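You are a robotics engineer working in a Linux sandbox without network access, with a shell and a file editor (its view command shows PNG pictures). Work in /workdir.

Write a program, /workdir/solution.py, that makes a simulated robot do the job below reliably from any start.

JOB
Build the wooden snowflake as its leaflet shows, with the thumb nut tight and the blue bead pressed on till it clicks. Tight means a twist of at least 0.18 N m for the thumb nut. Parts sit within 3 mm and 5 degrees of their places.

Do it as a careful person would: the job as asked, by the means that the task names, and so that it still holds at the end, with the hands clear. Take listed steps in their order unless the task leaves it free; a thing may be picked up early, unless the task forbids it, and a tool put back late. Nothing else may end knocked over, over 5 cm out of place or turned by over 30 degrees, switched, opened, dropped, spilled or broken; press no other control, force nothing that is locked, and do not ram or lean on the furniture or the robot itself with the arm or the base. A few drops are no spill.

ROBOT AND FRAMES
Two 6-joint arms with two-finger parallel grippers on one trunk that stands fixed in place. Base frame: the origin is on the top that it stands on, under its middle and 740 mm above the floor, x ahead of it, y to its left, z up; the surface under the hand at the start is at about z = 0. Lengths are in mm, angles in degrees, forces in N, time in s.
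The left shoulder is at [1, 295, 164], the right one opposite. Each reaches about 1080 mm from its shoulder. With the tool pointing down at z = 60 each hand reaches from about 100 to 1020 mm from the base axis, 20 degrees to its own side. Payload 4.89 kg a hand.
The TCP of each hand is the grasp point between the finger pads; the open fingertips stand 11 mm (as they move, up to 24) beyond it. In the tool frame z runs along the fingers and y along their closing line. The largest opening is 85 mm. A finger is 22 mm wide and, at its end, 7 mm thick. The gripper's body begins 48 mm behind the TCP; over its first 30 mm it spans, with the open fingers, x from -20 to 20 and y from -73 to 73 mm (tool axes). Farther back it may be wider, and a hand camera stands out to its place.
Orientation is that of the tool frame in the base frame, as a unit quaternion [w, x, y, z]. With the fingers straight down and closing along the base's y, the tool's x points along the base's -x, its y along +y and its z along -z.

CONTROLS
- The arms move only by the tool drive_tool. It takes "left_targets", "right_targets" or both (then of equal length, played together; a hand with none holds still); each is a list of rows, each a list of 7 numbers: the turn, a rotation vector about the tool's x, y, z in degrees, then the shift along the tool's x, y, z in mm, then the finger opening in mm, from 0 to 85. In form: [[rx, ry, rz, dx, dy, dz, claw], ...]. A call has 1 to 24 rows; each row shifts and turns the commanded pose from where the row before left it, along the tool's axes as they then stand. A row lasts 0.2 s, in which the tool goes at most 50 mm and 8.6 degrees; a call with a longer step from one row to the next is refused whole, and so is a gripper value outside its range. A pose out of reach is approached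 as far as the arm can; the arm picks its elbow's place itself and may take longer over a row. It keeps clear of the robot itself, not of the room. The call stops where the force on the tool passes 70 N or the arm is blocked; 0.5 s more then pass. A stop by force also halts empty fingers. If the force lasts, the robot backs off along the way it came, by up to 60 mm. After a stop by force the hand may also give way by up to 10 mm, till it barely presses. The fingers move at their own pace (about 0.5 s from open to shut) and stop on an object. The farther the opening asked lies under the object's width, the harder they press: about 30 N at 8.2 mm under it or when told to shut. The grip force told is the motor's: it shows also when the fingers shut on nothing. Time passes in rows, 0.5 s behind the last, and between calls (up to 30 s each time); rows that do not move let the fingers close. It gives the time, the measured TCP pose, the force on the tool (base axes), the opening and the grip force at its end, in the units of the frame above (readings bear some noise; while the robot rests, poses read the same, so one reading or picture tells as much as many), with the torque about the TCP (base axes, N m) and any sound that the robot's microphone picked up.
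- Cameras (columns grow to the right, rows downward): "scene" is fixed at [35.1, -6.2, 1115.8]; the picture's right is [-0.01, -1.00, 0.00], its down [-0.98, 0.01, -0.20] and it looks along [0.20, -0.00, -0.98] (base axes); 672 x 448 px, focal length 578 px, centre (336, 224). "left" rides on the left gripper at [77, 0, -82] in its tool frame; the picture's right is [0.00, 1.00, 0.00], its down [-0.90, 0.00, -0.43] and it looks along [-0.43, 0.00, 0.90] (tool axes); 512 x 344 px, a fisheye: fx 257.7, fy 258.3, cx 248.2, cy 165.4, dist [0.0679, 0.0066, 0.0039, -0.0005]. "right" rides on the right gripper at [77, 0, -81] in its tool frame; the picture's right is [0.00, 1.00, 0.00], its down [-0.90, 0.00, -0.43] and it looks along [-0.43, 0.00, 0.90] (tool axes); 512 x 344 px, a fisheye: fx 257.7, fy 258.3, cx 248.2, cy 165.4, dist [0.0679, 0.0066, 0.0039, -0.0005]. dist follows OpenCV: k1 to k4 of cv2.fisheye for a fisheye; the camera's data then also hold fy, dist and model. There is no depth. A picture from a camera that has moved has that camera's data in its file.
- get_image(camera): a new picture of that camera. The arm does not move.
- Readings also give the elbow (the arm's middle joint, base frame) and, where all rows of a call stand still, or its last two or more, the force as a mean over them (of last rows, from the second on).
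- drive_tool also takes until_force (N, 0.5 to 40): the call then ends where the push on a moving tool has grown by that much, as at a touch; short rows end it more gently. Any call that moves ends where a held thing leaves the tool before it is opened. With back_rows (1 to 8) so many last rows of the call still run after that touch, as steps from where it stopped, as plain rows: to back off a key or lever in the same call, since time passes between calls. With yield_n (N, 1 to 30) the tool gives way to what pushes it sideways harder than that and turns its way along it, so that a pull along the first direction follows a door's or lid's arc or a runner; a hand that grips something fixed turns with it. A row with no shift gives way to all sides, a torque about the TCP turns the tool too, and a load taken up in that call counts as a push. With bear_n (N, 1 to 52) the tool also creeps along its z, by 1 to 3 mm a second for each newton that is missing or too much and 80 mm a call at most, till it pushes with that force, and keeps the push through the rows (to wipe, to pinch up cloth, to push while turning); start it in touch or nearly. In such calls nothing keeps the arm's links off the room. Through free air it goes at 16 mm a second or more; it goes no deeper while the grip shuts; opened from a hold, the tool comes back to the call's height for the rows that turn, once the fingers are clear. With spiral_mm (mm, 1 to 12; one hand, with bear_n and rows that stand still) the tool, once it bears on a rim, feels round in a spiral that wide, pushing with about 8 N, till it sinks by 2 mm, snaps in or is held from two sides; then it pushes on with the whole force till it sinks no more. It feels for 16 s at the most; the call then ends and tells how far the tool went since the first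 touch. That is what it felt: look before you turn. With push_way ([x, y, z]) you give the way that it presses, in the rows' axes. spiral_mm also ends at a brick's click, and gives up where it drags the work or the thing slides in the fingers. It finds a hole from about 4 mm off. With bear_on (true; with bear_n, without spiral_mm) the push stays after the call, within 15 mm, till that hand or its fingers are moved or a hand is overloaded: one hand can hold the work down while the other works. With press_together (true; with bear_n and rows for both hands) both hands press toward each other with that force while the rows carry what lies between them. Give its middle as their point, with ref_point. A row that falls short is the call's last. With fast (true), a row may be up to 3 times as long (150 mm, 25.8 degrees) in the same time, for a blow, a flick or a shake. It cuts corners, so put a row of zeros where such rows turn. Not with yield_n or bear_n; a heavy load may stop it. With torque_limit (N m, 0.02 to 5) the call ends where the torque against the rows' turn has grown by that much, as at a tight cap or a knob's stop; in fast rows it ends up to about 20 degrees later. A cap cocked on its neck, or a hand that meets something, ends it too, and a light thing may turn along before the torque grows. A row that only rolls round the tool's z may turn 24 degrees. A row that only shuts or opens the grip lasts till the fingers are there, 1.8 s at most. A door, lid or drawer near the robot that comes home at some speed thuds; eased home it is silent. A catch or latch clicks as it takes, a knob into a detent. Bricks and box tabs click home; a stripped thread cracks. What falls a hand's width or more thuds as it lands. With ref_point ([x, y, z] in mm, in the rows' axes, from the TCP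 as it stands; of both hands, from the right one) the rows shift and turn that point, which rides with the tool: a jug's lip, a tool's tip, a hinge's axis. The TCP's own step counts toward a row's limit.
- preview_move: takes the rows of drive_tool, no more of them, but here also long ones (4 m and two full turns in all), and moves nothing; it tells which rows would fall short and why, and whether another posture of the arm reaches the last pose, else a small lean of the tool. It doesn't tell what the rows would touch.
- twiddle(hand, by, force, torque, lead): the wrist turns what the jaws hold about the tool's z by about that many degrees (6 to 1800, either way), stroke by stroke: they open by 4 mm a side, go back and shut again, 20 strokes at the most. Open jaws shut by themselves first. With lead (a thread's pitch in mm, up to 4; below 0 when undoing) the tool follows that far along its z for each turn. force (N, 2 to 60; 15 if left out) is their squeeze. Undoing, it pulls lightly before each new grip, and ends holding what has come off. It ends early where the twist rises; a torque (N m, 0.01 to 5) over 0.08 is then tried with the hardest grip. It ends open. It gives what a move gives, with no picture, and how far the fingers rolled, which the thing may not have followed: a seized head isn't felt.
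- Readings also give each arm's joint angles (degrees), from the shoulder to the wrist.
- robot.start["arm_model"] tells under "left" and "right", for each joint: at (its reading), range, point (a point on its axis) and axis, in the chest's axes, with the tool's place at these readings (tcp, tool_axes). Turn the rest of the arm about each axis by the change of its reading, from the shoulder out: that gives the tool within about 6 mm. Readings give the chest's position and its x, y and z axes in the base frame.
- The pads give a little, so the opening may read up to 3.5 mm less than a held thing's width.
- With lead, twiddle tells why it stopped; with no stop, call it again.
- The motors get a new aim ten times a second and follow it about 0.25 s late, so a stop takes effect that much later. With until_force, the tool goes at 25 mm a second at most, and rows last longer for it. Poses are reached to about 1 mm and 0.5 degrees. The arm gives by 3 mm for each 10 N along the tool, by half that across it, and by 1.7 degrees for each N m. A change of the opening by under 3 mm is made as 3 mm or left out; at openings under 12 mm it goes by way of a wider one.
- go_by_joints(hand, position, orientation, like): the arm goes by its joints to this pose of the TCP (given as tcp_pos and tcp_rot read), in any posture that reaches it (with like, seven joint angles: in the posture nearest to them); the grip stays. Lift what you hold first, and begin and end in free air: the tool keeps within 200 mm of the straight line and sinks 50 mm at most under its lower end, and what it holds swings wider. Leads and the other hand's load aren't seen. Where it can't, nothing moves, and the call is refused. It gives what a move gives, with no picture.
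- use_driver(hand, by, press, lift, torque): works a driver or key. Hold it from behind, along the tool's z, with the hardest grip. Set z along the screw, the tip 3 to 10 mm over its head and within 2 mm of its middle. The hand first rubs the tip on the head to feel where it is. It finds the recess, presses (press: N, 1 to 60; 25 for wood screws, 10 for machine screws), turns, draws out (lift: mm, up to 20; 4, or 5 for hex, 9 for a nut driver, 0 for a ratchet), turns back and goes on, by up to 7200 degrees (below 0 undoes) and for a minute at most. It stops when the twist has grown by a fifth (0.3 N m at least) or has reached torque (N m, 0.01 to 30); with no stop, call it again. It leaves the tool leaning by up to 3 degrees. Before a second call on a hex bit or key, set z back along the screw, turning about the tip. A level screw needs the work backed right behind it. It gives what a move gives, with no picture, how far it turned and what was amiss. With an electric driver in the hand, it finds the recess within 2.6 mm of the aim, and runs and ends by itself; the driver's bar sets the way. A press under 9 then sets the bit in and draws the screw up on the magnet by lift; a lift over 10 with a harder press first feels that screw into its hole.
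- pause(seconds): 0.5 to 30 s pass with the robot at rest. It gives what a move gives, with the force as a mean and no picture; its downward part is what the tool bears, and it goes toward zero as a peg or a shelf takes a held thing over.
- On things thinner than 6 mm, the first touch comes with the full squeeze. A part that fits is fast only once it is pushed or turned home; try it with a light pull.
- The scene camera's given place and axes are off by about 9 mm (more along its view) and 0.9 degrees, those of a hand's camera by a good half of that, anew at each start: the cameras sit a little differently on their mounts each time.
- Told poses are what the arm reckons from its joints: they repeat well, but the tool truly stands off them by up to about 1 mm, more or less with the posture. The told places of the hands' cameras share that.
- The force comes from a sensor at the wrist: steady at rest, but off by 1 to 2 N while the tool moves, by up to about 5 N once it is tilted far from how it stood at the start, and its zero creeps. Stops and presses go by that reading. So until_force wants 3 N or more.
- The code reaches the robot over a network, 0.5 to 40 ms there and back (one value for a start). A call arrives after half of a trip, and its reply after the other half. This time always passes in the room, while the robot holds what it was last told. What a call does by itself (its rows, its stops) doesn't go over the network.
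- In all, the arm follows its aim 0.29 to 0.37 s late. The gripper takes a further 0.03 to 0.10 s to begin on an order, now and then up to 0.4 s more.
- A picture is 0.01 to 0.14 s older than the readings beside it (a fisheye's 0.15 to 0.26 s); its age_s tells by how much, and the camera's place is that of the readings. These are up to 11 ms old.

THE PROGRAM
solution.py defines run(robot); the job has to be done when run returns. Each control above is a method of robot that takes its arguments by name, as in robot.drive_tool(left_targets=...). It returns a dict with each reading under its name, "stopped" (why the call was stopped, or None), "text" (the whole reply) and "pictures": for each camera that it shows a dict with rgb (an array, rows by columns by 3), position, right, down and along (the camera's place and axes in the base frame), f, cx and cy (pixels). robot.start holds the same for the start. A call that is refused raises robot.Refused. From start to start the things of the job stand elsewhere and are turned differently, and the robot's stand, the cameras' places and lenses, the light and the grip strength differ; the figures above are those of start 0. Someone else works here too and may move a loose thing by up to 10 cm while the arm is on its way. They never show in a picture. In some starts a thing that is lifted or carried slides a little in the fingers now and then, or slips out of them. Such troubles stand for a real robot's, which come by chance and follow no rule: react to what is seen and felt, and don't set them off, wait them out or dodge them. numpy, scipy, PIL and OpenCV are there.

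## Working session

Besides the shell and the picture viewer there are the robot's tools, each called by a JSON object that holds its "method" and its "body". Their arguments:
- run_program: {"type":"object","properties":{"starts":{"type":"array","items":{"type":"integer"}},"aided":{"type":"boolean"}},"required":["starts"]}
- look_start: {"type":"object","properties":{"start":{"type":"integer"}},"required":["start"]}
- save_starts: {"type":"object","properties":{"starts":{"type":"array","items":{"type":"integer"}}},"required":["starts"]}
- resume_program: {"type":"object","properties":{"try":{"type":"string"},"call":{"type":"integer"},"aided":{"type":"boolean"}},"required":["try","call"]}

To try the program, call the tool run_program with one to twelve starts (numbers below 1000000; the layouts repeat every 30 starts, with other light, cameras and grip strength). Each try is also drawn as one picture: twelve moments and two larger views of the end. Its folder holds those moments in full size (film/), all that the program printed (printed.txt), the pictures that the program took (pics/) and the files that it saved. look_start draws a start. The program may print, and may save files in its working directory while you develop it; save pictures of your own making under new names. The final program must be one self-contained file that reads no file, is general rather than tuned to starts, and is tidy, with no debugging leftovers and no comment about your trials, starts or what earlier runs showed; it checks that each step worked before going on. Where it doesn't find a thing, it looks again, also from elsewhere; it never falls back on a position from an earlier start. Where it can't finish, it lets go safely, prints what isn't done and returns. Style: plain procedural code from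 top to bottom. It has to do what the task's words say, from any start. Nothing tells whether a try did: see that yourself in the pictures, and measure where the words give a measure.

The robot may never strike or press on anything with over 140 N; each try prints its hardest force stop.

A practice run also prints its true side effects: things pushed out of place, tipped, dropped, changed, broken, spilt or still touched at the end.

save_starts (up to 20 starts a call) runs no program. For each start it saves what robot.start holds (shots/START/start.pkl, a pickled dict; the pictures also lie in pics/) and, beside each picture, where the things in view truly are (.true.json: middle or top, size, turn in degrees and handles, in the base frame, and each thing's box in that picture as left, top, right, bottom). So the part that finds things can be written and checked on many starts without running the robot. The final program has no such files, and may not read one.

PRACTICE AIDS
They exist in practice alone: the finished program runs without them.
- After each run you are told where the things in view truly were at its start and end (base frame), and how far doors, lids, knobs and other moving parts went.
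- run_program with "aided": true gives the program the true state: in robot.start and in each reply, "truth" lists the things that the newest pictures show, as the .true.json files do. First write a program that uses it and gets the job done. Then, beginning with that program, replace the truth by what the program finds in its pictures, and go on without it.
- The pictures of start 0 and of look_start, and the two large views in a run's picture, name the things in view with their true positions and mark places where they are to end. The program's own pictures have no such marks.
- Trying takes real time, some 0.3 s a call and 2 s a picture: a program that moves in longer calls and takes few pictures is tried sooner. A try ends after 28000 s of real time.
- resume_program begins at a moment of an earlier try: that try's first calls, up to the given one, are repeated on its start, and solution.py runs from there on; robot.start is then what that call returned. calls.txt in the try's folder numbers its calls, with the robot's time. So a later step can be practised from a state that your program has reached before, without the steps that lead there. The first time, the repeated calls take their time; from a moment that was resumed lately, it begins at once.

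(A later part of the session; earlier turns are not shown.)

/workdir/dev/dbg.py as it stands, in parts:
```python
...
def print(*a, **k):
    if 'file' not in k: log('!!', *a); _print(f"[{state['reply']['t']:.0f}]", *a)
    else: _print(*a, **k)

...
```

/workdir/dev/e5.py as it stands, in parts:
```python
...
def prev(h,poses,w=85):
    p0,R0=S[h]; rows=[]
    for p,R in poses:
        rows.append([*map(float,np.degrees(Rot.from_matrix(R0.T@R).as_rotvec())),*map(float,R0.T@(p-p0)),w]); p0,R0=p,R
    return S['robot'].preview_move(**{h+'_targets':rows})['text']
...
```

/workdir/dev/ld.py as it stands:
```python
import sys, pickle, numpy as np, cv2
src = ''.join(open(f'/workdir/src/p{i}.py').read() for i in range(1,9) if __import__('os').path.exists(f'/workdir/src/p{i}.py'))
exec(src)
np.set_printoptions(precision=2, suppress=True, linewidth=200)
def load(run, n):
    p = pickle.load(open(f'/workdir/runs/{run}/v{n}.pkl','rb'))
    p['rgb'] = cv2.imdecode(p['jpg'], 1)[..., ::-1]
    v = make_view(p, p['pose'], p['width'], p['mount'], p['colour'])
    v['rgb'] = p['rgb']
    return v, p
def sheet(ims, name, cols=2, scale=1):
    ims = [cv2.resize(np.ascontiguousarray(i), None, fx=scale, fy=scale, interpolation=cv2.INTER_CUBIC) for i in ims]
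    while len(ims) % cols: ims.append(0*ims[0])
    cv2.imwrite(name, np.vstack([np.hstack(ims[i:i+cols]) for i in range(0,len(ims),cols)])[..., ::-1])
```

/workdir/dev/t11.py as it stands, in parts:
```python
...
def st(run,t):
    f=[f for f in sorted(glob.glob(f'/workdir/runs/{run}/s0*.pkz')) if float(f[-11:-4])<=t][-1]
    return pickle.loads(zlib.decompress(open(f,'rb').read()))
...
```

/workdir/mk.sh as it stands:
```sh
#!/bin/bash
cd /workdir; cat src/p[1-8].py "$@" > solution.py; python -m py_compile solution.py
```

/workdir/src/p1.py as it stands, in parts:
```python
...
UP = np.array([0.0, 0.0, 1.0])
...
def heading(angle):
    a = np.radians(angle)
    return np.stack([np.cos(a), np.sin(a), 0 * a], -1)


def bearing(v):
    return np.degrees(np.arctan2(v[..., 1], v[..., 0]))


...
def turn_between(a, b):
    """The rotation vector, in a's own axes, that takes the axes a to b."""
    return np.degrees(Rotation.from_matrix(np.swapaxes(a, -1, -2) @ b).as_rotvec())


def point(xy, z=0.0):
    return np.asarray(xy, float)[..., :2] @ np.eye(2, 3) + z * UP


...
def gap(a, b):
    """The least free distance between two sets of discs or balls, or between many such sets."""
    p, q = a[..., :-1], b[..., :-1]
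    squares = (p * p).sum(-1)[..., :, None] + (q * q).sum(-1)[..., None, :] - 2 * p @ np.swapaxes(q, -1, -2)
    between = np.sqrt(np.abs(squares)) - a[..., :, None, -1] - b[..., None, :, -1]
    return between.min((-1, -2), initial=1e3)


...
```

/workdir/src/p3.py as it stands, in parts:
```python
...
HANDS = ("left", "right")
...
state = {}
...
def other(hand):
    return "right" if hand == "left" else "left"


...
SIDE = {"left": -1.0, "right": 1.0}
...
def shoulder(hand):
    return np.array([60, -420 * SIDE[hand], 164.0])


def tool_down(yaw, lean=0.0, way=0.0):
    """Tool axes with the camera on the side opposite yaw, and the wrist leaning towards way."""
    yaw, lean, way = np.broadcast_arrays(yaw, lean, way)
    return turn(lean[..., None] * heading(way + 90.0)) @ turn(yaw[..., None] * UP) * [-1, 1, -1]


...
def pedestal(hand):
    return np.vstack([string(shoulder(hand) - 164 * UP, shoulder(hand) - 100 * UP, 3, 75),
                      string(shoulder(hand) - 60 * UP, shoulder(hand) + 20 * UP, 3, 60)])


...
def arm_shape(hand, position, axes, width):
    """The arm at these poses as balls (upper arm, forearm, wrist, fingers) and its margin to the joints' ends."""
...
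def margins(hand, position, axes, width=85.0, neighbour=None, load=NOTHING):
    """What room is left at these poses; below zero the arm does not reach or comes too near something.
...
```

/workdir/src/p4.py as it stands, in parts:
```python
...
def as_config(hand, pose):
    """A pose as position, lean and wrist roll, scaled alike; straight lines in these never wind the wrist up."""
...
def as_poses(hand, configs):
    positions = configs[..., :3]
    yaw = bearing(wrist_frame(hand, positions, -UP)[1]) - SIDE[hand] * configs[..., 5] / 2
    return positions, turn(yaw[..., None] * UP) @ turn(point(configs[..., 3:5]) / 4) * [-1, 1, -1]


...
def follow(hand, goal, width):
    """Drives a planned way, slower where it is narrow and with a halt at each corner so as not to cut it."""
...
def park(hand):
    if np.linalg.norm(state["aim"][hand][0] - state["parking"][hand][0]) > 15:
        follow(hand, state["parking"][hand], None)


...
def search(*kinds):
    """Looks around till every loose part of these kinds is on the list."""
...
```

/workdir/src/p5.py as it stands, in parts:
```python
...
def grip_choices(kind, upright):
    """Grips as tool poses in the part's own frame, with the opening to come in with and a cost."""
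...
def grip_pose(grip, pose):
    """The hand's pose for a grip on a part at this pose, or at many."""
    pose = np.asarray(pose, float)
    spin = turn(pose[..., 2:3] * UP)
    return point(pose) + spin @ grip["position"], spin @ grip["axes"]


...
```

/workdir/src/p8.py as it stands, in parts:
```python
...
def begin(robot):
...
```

```bash
cd /workdir && awk -F'[][]' '$2>=440 && $2<=579' runs/021_start18/log.txt | grep -v " fit " | cut -c1-250 | head -60; python - <<'EOF'
exec(open('/workdir/dev/t11.py').read().split("if __name__")[0])
for run,t,poses in (('021_start18',600,[(390.2,-374.7,103.9),(409.2,-391.9,102.4)]),('021_start10',300,[(170.3,-184.8,106.1)])):
    s=st(run,t); print(run,s['parking'],s['room']['back'],s['room']['right'],s['room']['leaflets'])
EOF
```

```text
[441] hub 54 [257.62 -15.14  39.12]
[441] obs 54 right [205.  15. 135.] seen  list bchnssss
[444]   lineup 1.7 [ 0.31 -0.07] -0.69
[450] SEATED right 5
[453] obs 56 right [529. -26. 181.] seen sc list bchnssss
[460] took right short [477.42 -43.37 198.12] cost 0 w 19.7 31.8 [26.83 -0.18 26.6 ]
[460] plan right 5 [[452.0, -51.0, 57.0], [390.0, 150.0, 57.0], [327.0, 192.0, 57.0], [210.0, 152.0, 64.0], [218.0, 117.0, 57.0]]
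[466] !! fit_arm: the arm has shifted in the fingers
[472] put [325.   195.   122.66]
[474] obs 58 right [356. 150. 182.] seen s list bchnssss
[481] took right short [325.2  195.31 122.6 ] cost 0 w 19.7 32.3 [27.58  0.17 26.7 ]
[483] hub 59 [257.51 -15.58  39.34]
[483] obs 59 right [242.  44. 136.] seen  list bchnsss
[486]   lineup 1.6 [0.13 0.21] -0.43
[491] SEATED right 3
[496] obs 61 right [ 245. -375.  186.] seen sn list bchnsss
[502] took right short [ 211.54 -393.95  303.75] cost 300 w 74.8 31.4 [-0.01  2.32 20.  ]
[509] put [ 285.   -270.    341.74]
[513] obs 62 right [ 232. -257.  181.] seen snb list bchnsss
[519] took right short [ 284.89 -270.61  -18.17] cost 0 w 19.7 32.4 [27.96  0.2  26.1 ]
[519] plan right 4 [[310.0, -280.0, 57.0], [458.0, -1.0, 56.0], [359.0, 192.0, 56.0], [323.0, 107.0, 56.0]]
[524] hub 63 [257.65 -15.5   39.36]
[524] obs 63 right [287.  37. 134.] seen  list bchnss
[528]   lineup 2.4 [-0.15  0.02] -0.32
[533] SEATED right 1
[533] plan right 3 [[309.0, 81.0, 68.0], [546.0, -199.0, 101.0], [661.0, -231.0, 91.0]]
[539] obs 65 right [ 686. -307.  168.] seen s list bchnss
[546] !! fit_arm: the fingers missed the short part
[552] obs 66 right [ 562. -395.  186.] seen s list bchnss
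[560] took right short [ 530.76 -417.68  219.24] cost 160 w 15.6 33.7 [-7.66 -0.01 27.6 ]
[566] put [ 455.  -380.   212.3]
[568] plan left 4 [[424.0, 630.0, 420.0], [340.0, -287.0, 102.0], [405.0, -412.0, 102.0], [437.0, -392.0, 102.0]]
[578]   drive left [ 390.2 -374.7  103.9] [0.1 0.1 0. ] ['left hand out of reach, approached as far as the arm can: row 5 (row 5: the arm would meet the other arm; short by 14.0 mm and 3.0 degrees)']
[578] !! fit_arm: the left hand was stopped on its way
[578] plan left 3 [[390.0, -375.0, 104.0], [429.0, -398.0, 102.0], [437.0, -392.0, 102.0]]
[579]   drive left [ 390.2 -374.7  103.9] [-0.4  0.3  0. ] ['left hand out of reach, approached as far as the arm can: row 1 (row 1: the arm would meet the other arm; short by 23.0 mm and 4.0 degrees)']
[579] !! fit_arm: the left hand was stopped on its way
[579] plan left 3 [[390.0, -375.0, 104.0], [400.0, -392.0, 103.0], [437.0, -392.0, 102.0]]
021_start18 {'left': (array([423.73, 630.  , 420.  ]), array([[-0.87, -0.5 , -0.  ],
       [-0.5 ,  0.87, -0.  ],
       [-0.  ,  0.  , -1.  ]])), 'right': (array([ 454.67, -276.35,  420.  ]), array([[-0.94, -0.34, -0.  ],
       [-0.34,  0.94, -0.  ],
       [-0.  ,  0.  , -1.  ]]))} 742.5 -537.5 [(np.float64(507.5), np.float64(-1302.5), np.float64(-537.5)), (np.float64(550.5), np.float64(-147.5), np.float64(277.5)), (np.float64(547.5), np.float64(572.5), np.float64(1097.5))]
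021_start10 {'left': (array([423.73, 630.  , 420.  ]), array([[-0.87, -0.5 , -0.  ],
       [-0.5 ,  0.87, -0.  ],
       [-0.  ,  0.  , -1.  ]])), 'right': (array([ 423.73, -630.  ,  420.  ]), array([[-0.87,  0.5 , -0.  ],
       [ 0.5 ,  0.87, -0.  ],
       [-0.  ,  0.  , -1.  ]]))} 742.5 -987.5 [(np.float64(507.5), np.float64(-1302.5), np.float64(-982.5)), (np.float64(547.5), np.float64(-592.5), np.float64(-167.5)), (np.float64(507.5), np.float64(122.5), np.float64(1097.5))]
```

```bash
cd /workdir && ls dev | tr '\n' ' '; grep -l preview dev/*.py; cat > dev/r_prev.py <<'EOF'

def run(robot):
    begin(robot)
    rng = np.random.default_rng(1); out = []
    state["room"] = {**state["room"], "back": 2000, "right": -2000, "leaflets": [], "clutter": 0 * state["room"]["clutter"] + 1000}
    for hand, ang in (("left", 30), ("left", -20), ("right", 30)):
        o = other(hand)
        pk = lambda h, a: (point(shoulder(h), 420) + 420 * heading(-SIDE[h] * a), tool_down(-SIDE[h] * a))
        state["parking"] = {o: pk(o, ang), hand: pk(hand, 30)}
        park(hand); park(o)
        for st in ((330, 0, 200), (300, SIDE[hand] * 60, 120)):
            follow(hand, (np.array(st, float), tool_down(rng.uniform(-60, 60))), 85)
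            a = as_config(hand, state["aim"][hand])
            for k in range(22):
                g = np.array([rng.uniform(80, 520), SIDE[hand] * rng.uniform(200, 550), rng.uniform(40, 260), rng.uniform(-60, 60), rng.uniform(-60, 60), a[5] + rng.uniform(-170, 170)])
                poses = list(zip(*as_poses(hand, np.linspace(a, g, 25)[1:])))
                rows, last = [], state["aim"][hand]
                for pose in poses:
                    rows.append([*turn_between(last[1], pose[1]), *((pose[0] - last[0]) @ last[1]), 85]); last = pose
                r = robot.preview_move(**{f"{hand}_targets": np.array(rows).tolist()})
                out.append((hand, poses, state["aim"][o], r["text"]))
    pickle.dump(out, open("prev.pkl", "wb"))
EOF
./mk.sh dev/dbg.py dev/r_prev.py
```

```text
base.py blob.py blob_.py c1.py dbg.py e1.py e2.py e3.py e4.py e5.py e6.py e7.py e8.py ed.py fake.py kin0.py ld.py lib0.py mont.py r1.py r2.py r_survey.py sh.py slips.py t1.py t10.py t11.py t12.py t13.py t14.py t15.py t16.py t17.py t18.py t19.py t2.py t20.py t21.py t22.py t23.py t24.py t25.py t26.py t3.py t4.py t5.py t6.py t7.py t8.py t9.py v1.py v2.py vis0.py x1.py x2.py x3.py x4.py dev/e2.py
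dev/e5.py
```

{"method": "run_program", "body": {"starts": [10]}}

```text
start 10: the program ran to its end; ended at 39 s after 144 calls; force stops 0; side effects: none; picture: runs/022_start10/film.png
truly, at the start (base frame, mm): snowflake hub middle [427.0, -397.0, 25.0], turned -14.0 degrees; long snowflake arm middle [95.0, -227.0, 6.0], turned -141.0 degrees; short snowflake arm middle [236.0, -646.0, 6.0], turned 48.0 degrees; long snowflake arm middle [218.0, -441.0, 6.0], turned -66.0 degrees; short snowflake arm middle [481.0, -503.0, 6.0], turned -6.0 degrees; long snowflake arm middle [67.0, -115.0, 6.0], turned -2.0 degrees; short snowflake arm middle [158.0, -816.0, 6.0], turned -15.0 degrees; long snowflake arm middle [237.0, 6.0, 6.0], turned -40.0 degrees; short snowflake arm middle [225.0, -753.0, 6.0], turned 28.0 degrees; long snowflake arm middle [452.0, -230.0, 6.0], turned 126.0 degrees; short snowflake arm middle [448.0, -828.0, 6.0], turned 150.0 degrees; long snowflake arm middle [256.0, -237.0, 6.0], turned -2.0 degrees; short snowflake arm middle [304.0, -329.0, 6.0], turned 95.0 degrees; long snowflake arm middle [574.0, -71.0, 6.0], turned -64.0 degrees; short snowflake arm middle [329.0, -688.0, 6.0], turned 34.0 degrees; long snowflake arm middle [415.0, -98.0, 6.0], turned -49.0 degrees
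truly, at the end (base frame, mm): snowflake hub middle [427.0, -397.0, 25.0], turned -14.0 degrees; long snowflake arm middle [95.0, -227.0, 6.0], turned -141.0 degrees; short snowflake arm middle [236.0, -646.0, 6.0], turned 48.0 degrees; long snowflake arm middle [218.0, -441.0, 6.0], turned -66.0 degrees; short snowflake arm middle [481.0, -503.0, 6.0], turned -6.0 degrees; long snowflake arm middle [67.0, -115.0, 6.0], turned -2.0 degrees; long snowflake arm middle [237.0, 6.0, 6.0], turned -40.0 degrees; long snowflake arm middle [452.0, -230.0, 6.0], turned 126.0 degrees; short snowflake arm middle [448.0, -828.0, 6.0], turned 150.0 degrees; long snowflake arm middle [256.0, -237.0, 6.0], turned -2.0 degrees; short snowflake arm middle [304.0, -329.0, 6.0], turned 95.0 degrees; long snowflake arm middle [574.0, -71.0, 6.0], turned -64.0 degrees; short snowflake arm middle [329.0, -688.0, 6.0], turned 34.0 degrees; long snowflake arm middle [415.0, -98.0, 6.0], turned -49.0 degrees; short snowflake arm middle [636.0, -696.0, 6.0], turned -122.0 degrees; snowflake rosette middle [441.0, -630.0, 8.0], turned -89.0 degrees
```

```bash
cd /workdir && cat > dev/t27.py <<'EOF'
exec(open('/workdir/dev/ld.py').read())
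out=pickle.load(open('/workdir/runs/022_start10/prev.pkl','rb'))
print(out[3][3][:700])
import collections
names=['upper','fore','distal','fingers']
ok=collections.defaultdict(list); bad=[]
for hand,poses,nb,text in out:
    m=re.search(r'row (\d+): (the arm would [^;]*);',text)
    P=np.array([p[0] for p in poses]); A=np.array([p[1] for p in poses])
    mine=arm_shape(hand,P,A,85.)[:4]; theirs=[*arm_shape(other(hand),*nb,85.)[:4],pedestal(other(hand))]
    G={(a,b):gap(x,y) for a,x in zip(names,mine) for b,y in zip(names+['ped'],theirs)}
    k=int(m[1])-1 if m else 24
    for key,g in G.items():
        if k>0: ok[key].append(g[:k].min())
    if m and 'other arm' in m[2]:
        best=sorted(G,key=lambda q:G[q][k])[:3]
        print(hand,k,[(q,int(G[q][k-1]),int(G[q][k])) for q in best])
for key in ok: print(key,np.sort(ok[key])[:5].round())
EOF
python dev/t27.py
```

```text
left hand would fall short: row 12, 13, 14, 15, 16, 17, 18, 19, 20, 21, 22, 23, 24 (row 12: the arm would meet the other arm; short by 18.0 mm and 2.0 degrees; no clear posture reaches the last pose from here)
left 14 [(('distal', 'upper'), 14, 4), (('fingers', 'upper'), 17, 9), (('fingers', 'ped'), 163, 149)]
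left 11 [(('distal', 'upper'), 20, 3), (('fingers', 'upper'), 55, 43), (('distal', 'ped'), 159, 140)]
left 10 [(('distal', 'upper'), 44, 26), (('fingers', 'upper'), 48, 30), (('distal', 'fore'), 107, 93)]
left 18 [(('distal', 'upper'), 8, 0), (('fingers', 'upper'), 71, 74), (('distal', 'ped'), 156, 146)]
left 10 [(('fingers', 'upper'), 31, 14), (('distal', 'upper'), 40, 22), (('distal', 'fore'), 131, 122)]
left 9 [(('distal', 'upper'), 33, 11), (('fingers', 'upper'), 35, 14), (('distal', 'fore'), 89, 76)]
left 9 [(('distal', 'upper'), 50, 31), (('fingers', 'upper'), 52, 33), (('distal', 'fore'), 99, 86)]
left 13 [(('distal', 'upper'), 23, 7), (('fingers', 'upper'), 70, 66), (('distal', 'ped'), 163, 148)]
left 9 [(('fingers', 'upper'), 31, 9), (('distal', 'upper'), 37, 15), (('distal', 'fore'), 139, 132)]
left 14 [(('distal', 'upper'), 17, 5), (('fingers', 'upper'), 18, 8), (('fingers', 'ped'), 154, 139)]
left 17 [(('distal', 'upper'), 12, 0), (('fingers', 'upper'), 13, 3), (('distal', 'ped'), 153, 139)]
left 12 [(('fingers', 'upper'), 37, 21), (('distal', 'upper'), 44, 28), (('distal', 'fore'), 125, 118)]
left 14 [(('distal', 'upper'), 33, 19), (('fingers', 'upper'), 57, 45), (('distal', 'ped'), 158, 142)]
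left 8 [(('distal', 'upper'), 30, 18), (('fingers', 'upper'), 72, 58), (('distal', 'ped'), 154, 139)]
left 9 [(('distal', 'upper'), 23, 9), (('fingers', 'upper'), 46, 35), (('distal', 'ped'), 156, 143)]
left 7 [(('distal', 'upper'), 22, 5), (('fingers', 'upper'), 63, 49), (('distal', 'ped'), 158, 142)]
left 6 [(('distal', 'upper'), 34, 17), (('fingers', 'upper'), 86, 72), (('distal', 'ped'), 168, 151)]
left 10 [(('fingers', 'upper'), 28, 13), (('distal', 'upper'), 27, 17), (('distal', 'fore'), 114, 101)]
left 8 [(('distal', 'upper'), 18, 3), (('fingers', 'upper'), 34, 20), (('distal', 'ped'), 152, 137)]
left 9 [(('fingers', 'upper'), 26, 9), (('distal', 'upper'), 27, 11), (('distal', 'fore'), 154, 146)]
left 9 [(('distal', 'upper'), 32, 22), (('fingers', 'upper'), 65, 57), (('distal', 'ped'), 169, 159)]
left 8 [(('distal', 'upper'), 27, 8), (('fingers', 'upper'), 28, 9), (('distal', 'ped'), 166, 154)]
left 8 [(('distal', 'upper'), 31, 16), (('fingers', 'upper'), 83, 72), (('distal', 'ped'), 163, 150)]
left 9 [(('fingers', 'upper'), 14, -3), (('distal', 'upper'), 14, -2), (('fingers', 'ped'), 163, 146)]
left 12 [(('distal', 'upper'), 14, 2), (('fingers', 'upper'), 21, 9), (('distal', 'ped'), 142, 132)]
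left 11 [(('distal', 'upper'), 19, 11), (('fingers', 'upper'), 32, 30), (('distal', 'ped'), 159, 151)]
left 9 [(('distal', 'fingers'), 25, 7), (('distal', 'distal'), 37, 26), (('fore', 'fingers'), 200, 182)]
left 16 [(('distal', 'upper'), 27, 16), (('fingers', 'upper'), 34, 25), (('distal', 'ped'), 119, 101)]
left 12 [(('distal', 'distal'), 5, -9), (('distal', 'fingers'), 10, 17), (('fore', 'fingers'), 116, 95)]
left 20 [(('distal', 'upper'), 28, 15), (('fingers', 'upper'), 36, 26), (('distal', 'fore'), 77, 64)]
left 15 [(('fingers', 'upper'), 27, 13), (('distal', 'upper'), 36, 23), (('fingers', 'ped'), 144, 130)]
left 11 [(('distal', 'fingers'), 9, -3), (('distal', 'distal'), 20, 8), (('fingers', 'fingers'), 181, 178)]
left 15 [(('distal', 'upper'), 23, 18), (('fingers', 'ped'), 39, 23), (('distal', 'ped'), 42, 25)]
left 18 [(('distal', 'upper'), 17, 5), (('fingers', 'upper'), 17, 7), (('fingers', 'ped'), 139, 126)]
left 19 [(('distal', 'fingers'), 6, 0), (('distal', 'distal'), 18, 12), (('fingers', 'fingers'), 172, 171)]
left 18 [(('distal', 'fingers'), 29, 13), (('distal', 'distal'), 38, 24), (('fore', 'fingers'), 72, 56)]
left 12 [(('distal', 'fingers'), 8, -4), (('distal', 'distal'), 33, 29), (('fore', 'fingers'), 182, 167)]
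left 9 [(('distal', 'fingers'), 9, -4), (('distal', 'distal'), 17, 3), (('fore', 'fingers'), 177, 155)]
left 8 [(('distal', 'fingers'), 19, -1), (('distal', 'distal'), 23, 2), (('fingers', 'fingers'), 165, 153)]
left 13 [(('distal', 'fingers'), 10, 0), (('distal', 'distal'), 37, 34), (('fore', 'fingers'), 178, 165)]
left 8 [(('distal', 'fingers'), 19, 7), (('distal', 'distal'), 47, 39), (('fore', 'fingers'), 152, 130)]
left 18 [(('distal', 'fingers'), 12, 3), (('distal', 'distal'), 24, 16), (('fingers', 'fingers'), 177, 173)]
left 21 [(('distal', 'fingers'), 22, 15), (('fore', 'fingers'), 50, 39), (('distal', 'distal'), 63, 60)]
left 9 [(('distal', 'fingers'), 13, 5), (('distal', 'distal'), 39, 34), (('fore', 'fingers'), 138, 118)]
left 12 [(('distal', 'fingers'), 36, 19), (('distal', 'distal'), 45, 28), (('fore', 'fingers'), 83, 67)]
left 23 [(('distal', 'ped'), 17, 10), (('distal', 'upper'), 22, 26), (('fingers', 'ped'), 45, 50)]
left 16 [(('distal', 'fingers'), 9, 0), (('distal', 'distal'), 19, 10), (('fingers', 'fingers'), 174, 168)]
left 12 [(('distal', 'upper'), 14, 2), (('fingers', 'upper'), 76, 68), (('fingers', 'ped'), 101, 87)]
left 16 [(('distal', 'distal'), 17, 11), (('distal', 'fingers'), 38, 23), (('fore', 'fingers'), 84, 69)]
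left 21 [(('distal', 'fingers'), 27, 19), (('distal', 'distal'), 58, 53), (('fore', 'fingers'), 68, 58)]
right 15 [(('distal', 'upper'), 24, 7), (('fingers', 'upper'), 45, 35), (('distal', 'fore'), 61, 48)]
right 14 [(('distal', 'upper'), 20, 11), (('fingers', 'upper'), 78, 82), (('distal', 'fore'), 126, 123)]
right 19 [(('distal', 'upper'), 33, 22), (('fingers', 'upper'), 60, 47), (('fingers', 'ped'), 161, 151)]
right 13 [(('distal', 'upper'), 37, 24), (('fingers', 'upper'), 42, 30), (('distal', 'fore'), 89, 79)]
right 10 [(('fingers', 'upper'), 44, 26), (('distal', 'upper'), 52, 34), (('distal', 'fore'), 144, 136)]
right 9 [(('fingers', 'upper'), 46, 27), (('distal', 'upper'), 55, 36), (('distal', 'fore'), 148, 140)]
right 19 [(('distal', 'upper'), 13, 5), (('fingers', 'upper'), 22, 16), (('fingers', 'ped'), 154, 143)]
right 13 [(('fingers', 'upper'), 29, 16), (('distal', 'upper'), 33, 18), (('fingers', 'ped'), 170, 154)]
right 18 [(('distal', 'upper'), 25, 9), (('fingers', 'upper'), 48, 30), (('distal', 'fore'), 104, 99)]
right 10 [(('fingers', 'upper'), 20, 0), (('distal', 'upper'), 26, 5), (('distal', 'fore'), 141, 137)]
right 12 [(('distal', 'upper'), 30, 13), (('fingers', 'upper'), 34, 17), (('distal', 'fore'), 92, 81)]
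right 11 [(('distal', 'upper'), 43, 27), (('fingers', 'upper'), 45, 30), (('distal', 'fore'), 111, 99)]
right 12 [(('fingers', 'upper'), 35, 25), (('distal', 'upper'), 38, 28), (('distal', 'fore'), 107, 96)]
right 9 [(('fingers', 'upper'), 26, 11), (('distal', 'upper'), 27, 13), (('fingers', 'ped'), 170, 155)]
right 12 [(('distal', 'upper'), 21, 7), (('fingers', 'upper'), 20, 23), (('distal', 'fore'), 137, 129)]
right 16 [(('fingers', 'upper'), 31, 26), (('distal', 'upper'), 40, 36), (('distal', 'fore'), 157, 150)]
right 8 [(('fingers', 'upper'), 22, 8), (('distal', 'upper'), 29, 16), (('distal', 'fore'), 154, 144)]
right 18 [(('distal', 'upper'), 18, 12), (('fingers', 'upper'), 21, 14), (('distal', 'fore'), 164, 161)]
right 9 [(('distal', 'upper'), 14, 2), (('fingers', 'upper'), 22, 12), (('fingers', 'ped'), 159, 146)]
right 12 [(('fingers', 'upper'), 36, 28), (('distal', 'upper'), 43, 35), (('distal', 'fore'), 132, 123)]
right 12 [(('distal', 'upper'), 17, 8), (('fingers', 'upper'), 22, 15), (('fingers', 'ped'), 163, 153)]
right 13 [(('fingers', 'upper'), 38, 31), (('distal', 'upper'), 42, 33), (('distal', 'fore'), 122, 113)]
right 14 [(('distal', 'upper'), 24, 15), (('fingers', 'upper'), 42, 46), (('distal', 'fore'), 139, 136)]
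right 8 [(('fingers', 'upper'), 30, 17), (('distal', 'upper'), 36, 24), (('distal', 'fore'), 145, 134)]
right 9 [(('distal', 'upper'), 28, 8), (('fingers', 'upper'), 35, 33), (('distal', 'ped'), 172, 154)]
right 7 [(('distal', 'upper'), 23, 5), (('fingers', 'upper'), 25, 7), (('fingers', 'ped'), 168, 151)]
right 10 [(('fingers', 'upper'), 38, 26), (('distal', 'upper'), 42, 30), (('distal', 'fore'), 123, 111)]
right 13 [(('fingers', 'upper'), 17, 7), (('distal', 'upper'), 18, 7), (('fingers', 'ped'), 162, 152)]
right 7 [(('fingers', 'upper'), 18, 1), (('distal', 'upper'), 20, 2), (('distal', 'ped'), 170, 153)]
('upper', 'upper') [149. 186. 193. 193. 194.]
('upper', 'fore') [242. 243. 243. 243. 243.]
('upper', 'distal') [336. 339. 366. 367. 369.]
('upper', 'fingers') [332. 336. 362. 364. 368.]
('upper', 'ped') [292. 301. 303. 303. 319.]
('fore', 'upper') [111. 128. 130. 137. 141.]
('fore', 'fore') [165. 172. 186. 189. 196.]
('fore', 'distal') [54. 75. 76. 77. 79.]
('fore', 'fingers') [49. 50. 68. 69. 70.]
('fore', 'ped') [214. 235. 251. 254. 260.]
('distal', 'upper') [-7. -3. -2.  9. 12.]
('distal', 'fore') [62. 78. 86. 89. 90.]
('distal', 'distal') [ 5. 16. 17. 17. 18.]
('distal', 'fingers') [7. 8. 8. 9. 9.]
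('distal', 'ped') [17. 31. 40. 41. 42.]
('fingers', 'upper') [14. 14. 14. 17. 17.]
('fingers', 'fore') [241. 259. 275. 276. 277.]
('fingers', 'distal') [149. 153. 158. 164. 176.]
('fingers', 'fingers') [105. 106. 120. 127. 129.]
('fingers', 'ped') [33. 39. 40. 41. 43.]
```

```bash
cd /workdir && cat dev/t20.py dev/t21.py; ls /tmp/*.pkl; ls shots | tr '\n' ' '
```

```text
__name__='x'; exec(open('/workdir/dev/t11.py').read())
import time,os
def resurvey(run):
    T=300 if run[:3]=='020' else 125; s=st(run,T); state.clear(); state.update(s)
    N=max(int(l.split()[2]) for l in open(f'/workdir/runs/{run}/log.txt') if ' obs ' in l and float(l[1:l.index(']')])<T)
    views=[]
    for n in range(1,N+1):
        v,p=load(run,n); v['hand']=min(HANDS,key=lambda h: abs(p['colour'][0]-s['colour'][h][0])); views.append(v)
    state['first views'],state['views'],state['loose'],state['filled']=views,[],dict(COUNT),set()
    state['reply']={f'{h}_tcp_pos':views[i]['pose'][0] for i,h in enumerate(HANDS)}|{f'{h}_tcp_rot':[0,0,1,0] for h in HANDS}
    state['aim']=dict(state['parking']); state['held']=None; state['lost']=None
    t=time.time(); survey(); return (time.time()-t)/N
ims=[]
for run in sys.argv[1:]:
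    dt=resurvey(run); r=state['room']; off=round((r['right']+535)/50)*50; ox=round((r['back']-692)/50)*50
    L=min(r['leaflets'],key=lambda l:abs(l[1]-off+148)); t=time.time(); site=state['site']=choose_site()
    print(run,'%.2f'%dt,'back',r['back']-692-ox,'right',r['right']-off,'leaflet',np.array(L)-[497+ox,-148+off,277+off],len(state['things']),'site',site[:2],hub_pose()[:2],'%.1f'%(time.time()-t),[served(h,site).sum() for h in HANDS])
    pickle.dump({k:v for k,v in state.items() if k not in('first views','views')},open(f'/tmp/{run}.pkl','wb'))
    g=room_gap(np.concatenate([MAP,0*MAP[...,:1]],-1))
    im=np.dstack([g<=0,state['mat'],painted(footprints(),0)]).astype(np.uint8)*200; im[painted(np.array([[*site[:2],153]]),0)]//=2
    ims.append(im[::-1,::-1][30:])
sheet(ims,'/workdir/pics/a.png',3,1)
exec(open('/workdir/dev/ld.py').read())
import glob
for f in sorted(glob.glob('/tmp/0*_start*.pkl')):
    s=pickle.load(open(f,'rb')); r=s['room']; L=[l for l in r['leaflets'] if 400<l[2]-l[1]<470][0]
    mat=ndimage.binary_opening(s['mat'], np.ones((6, 2))); depth=np.where(mat, MAP_X[:, None], MAP_X[0]).max(0)
    d=depth[(MAP_Y>L[1])&(MAP_Y<L[2])]; print(f[5:-4],r['back']-L[0],[int(np.percentile(c,70)) for c in np.array_split(d,6)])
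state.update(pickle.load(open('/tmp/020_start8.pkl','rb'))); state['things']=[]; state['tries']=0
rng=np.random.default_rng(0)
fixed=np.array([[60,420,0,92],[60,-420,0,92],[0,0,0,55]])
for kind in ('short','long','cover','nut','bead'):
    bad=[];n=0
    while n<(260 if SYMMETRY[kind] else 90):
        pose=np.array([rng.uniform(30,700),rng.uniform(-580,500),rng.uniform(0,360)])
        d=discs(kind,pose); b=np.c_[d[:,:2],0*d[:,2],d[:,2]]; g=min(room_gap(b).min(),gap(b,fixed))
        if not 12<g<70: continue
        n+=1
        if not best_grips({'kind':kind,'pose':pose},HANDS,False): bad.append((*pose.round().astype(int).tolist(),round(g)))
    print(kind,len(bad),n,bad[:16])
print(state['room']['right'],state['room']['leaflets'],len(best_grips({'kind':'short','pose':np.array([191,-446,128.])},HANDS,False)))
/tmp/019_start10.pkl
/tmp/019_start12.pkl
/tmp/020_start0.pkl
/tmp/020_start1.pkl
/tmp/020_start2.pkl
/tmp/020_start3.pkl
/tmp/020_start4.pkl
/tmp/020_start5.pkl
/tmp/020_start6.pkl
/tmp/020_start7.pkl
/tmp/020_start8.pkl
/tmp/020_start9.pkl
/tmp/other.pkl
0 1 10 11 12 13 14 15 16 17 18 19 2 20 21 22 23 24 25 26 27 28 29 3 4 5 6 7 8 9 
```

```bash
cd /workdir && cat > dev/t28.py <<'EOF'
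exec(open('/workdir/dev/ld.py').read())
state.update(pickle.load(open('/tmp/020_start8.pkl','rb'))); state['things']=[]; state['tries']=0; state['knocks']=0
print(state['room']['right'],state['room']['leaflets'],state['parking'])
pose=np.array([191,-446,128.])
G=grip_choices('short',False)
for hand in HANDS:
    rows=[]
    for g in G:
        p,a=grip_pose(g,pose); m=np.minimum(margins(hand,p,a,g['open']),margins(hand,p+40*UP,a,g['open']))
        rows.append((m.min(),m.round(),g['along'],g['width'],g['cost'],a[:,2].round(2),bearing(-a[:,0]).round()))
    rows.sort(key=lambda r:-r[0])
    for r in rows[:8]: print(hand,*r)
# any pose at all
yaw, lean, way = (a.ravel() for a in np.meshgrid(np.arange(0, 360, 15.0), (0, 15, 25,35,45), np.arange(0, 360, 20.0)))
ax=tool_down(yaw,lean,way); P=point(pose,12)-24*ax[...,2]
for hand in HANDS:
    m=margins(hand,P,ax,10.); i=np.argsort(-m.min(1))[:10]
    for k in i: print(hand,yaw[k],lean[k],way[k],m[k].round())
EOF
python dev/t28.py
```

```text
-587.5 [(np.float64(522.5), np.float64(-1302.5), np.float64(-582.5)), (np.float64(545.5), np.float64(-212.5), np.float64(227.5)), (np.float64(542.5), np.float64(522.5), np.float64(1097.5))] {'left': (array([423.73, 630.  , 420.  ]), array([[-0.87, -0.5 , -0.  ],
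       [-0.5 ,  0.87, -0.  ],
       [-0.  ,  0.  , -1.  ]])), 'right': (array([ 400., -420.,  420.]), array([[-1.,  0., -0.],
       [-0.,  1., -0.],
       [-0.,  0., -1.]]))}
left -0.9615527773166122 [ 84.  79. 259.  -1.  21.] 28.5 19.5 690 [-0.54  0.   -0.84] 153.0
left -1.3565389477112006 [ 84.  79. 259.  -1.  22.] 28.5 19.5 630 [-0.54  0.   -0.84] 153.0
left -4.150577375282694 [ 92. 135. 259.  -4.  17.] 0 74.7 348 [-0.53 -0.41 -0.74] 38.0
left -4.795938044327698 [ 85. 180. 259.  -5.  12.] 0 74.7 300 [-0.39 -0.31 -0.87] -142.0
left -4.795938044327698 [ 85. 180. 259.  -5.  24.] 0 74.7 300 [-0.39 -0.31 -0.87] 38.0
left -5.922598631964306 [ 93. 130. 259.  -6.  30.] 28.5 19.5 570 [-0.33 -0.1  -0.94] 153.0
left -5.985169265328665 [ 93. 130. 259.  -6.  29.] 28.5 19.5 630 [-0.33 -0.1  -0.94] 153.0
left -12.909607528359892 [ 92. 135. 259.  -4. -13.] 0 74.7 348 [-0.53 -0.41 -0.74] -142.0
right -0.26897442373808644 [ 71.  16.  -0. 136.  17.] 0 74.7 348 [-0.53 -0.41 -0.74] 38.0
right -12.815436383898145 [ 38. -13. -11.   9.  30.] 0 15.6 450 [-0.35  0.05 -0.94] 128.0
right -12.815436383898145 [ 38. -13. -11.   9.  29.] 0 15.6 510 [-0.35  0.05 -0.94] 128.0
right -12.909607528359892 [ 71.  16.  -0. 136. -13.] 0 74.7 348 [-0.53 -0.41 -0.74] -142.0
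right -13.727459189810475 [-14.  20.   2. 158.  -6.] 28.5 19.5 328 [-0.6   0.3  -0.74] 153.0
right -13.727459189810475 [-14.  20.   2. 158.  -6.] 28.5 19.5 388 [-0.6   0.3  -0.74] 153.0
right -15.76191597301056 [-16.   7.  -8. 101.  20.] 0 15.6 160 [-0.31  0.39 -0.87] 128.0
right -15.76191597301056 [-16.   7.  -8. 101.  20.] 0 15.6 220 [-0.31  0.39 -0.87] 128.0
left 30.0 35 20.0 [ 78. 136. 259.  21.  28.]
left 45.0 35 20.0 [ 72. 136. 259.  21.  22.]
left 15.0 45 20.0 [ 77. 123. 259.  25.  21.]
left 45.0 45 40.0 [106. 123. 259.  22.  21.]
left 15.0 35 20.0 [ 73. 136. 259.  19.  31.]
left 30.0 45 20.0 [ 81. 123. 259.  24.  18.]
left 30.0 45 40.0 [101. 123. 259.  18.  18.]
left 195.0 35 40.0 [ 90. 164. 259.  23.  17.]
left 225.0 35 20.0 [ 84. 136. 259.  21.  17.]
left 165.0 35 20.0 [ 75. 136. 259.  21.  17.]
right 15.0 45 20.0 [ 42.  46.  26. 161.  21.]
right 30.0 45 20.0 [ 42.  46.  27. 161.  18.]
right 180.0 35 20.0 [ 45.  25.  33. 151.  16.]
right 210.0 35 0.0 [ 16.  33.  21. 171.  19.]
right 30.0 35 0.0 [ 16.  33.  21. 171.  19.]
right 30.0 35 20.0 [ 45.  25.  15. 151.  28.]
right 195.0 35 0.0 [ 16.  33.  30. 171.  15.]
right 165.0 35 0.0 [ 16.  17.  37. 171.  15.]
right 30.0 45 40.0 [ 80.  30.  15. 147.  18.]
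right 15.0 35 0.0 [ 16.  33.  15. 171.  26.]
```

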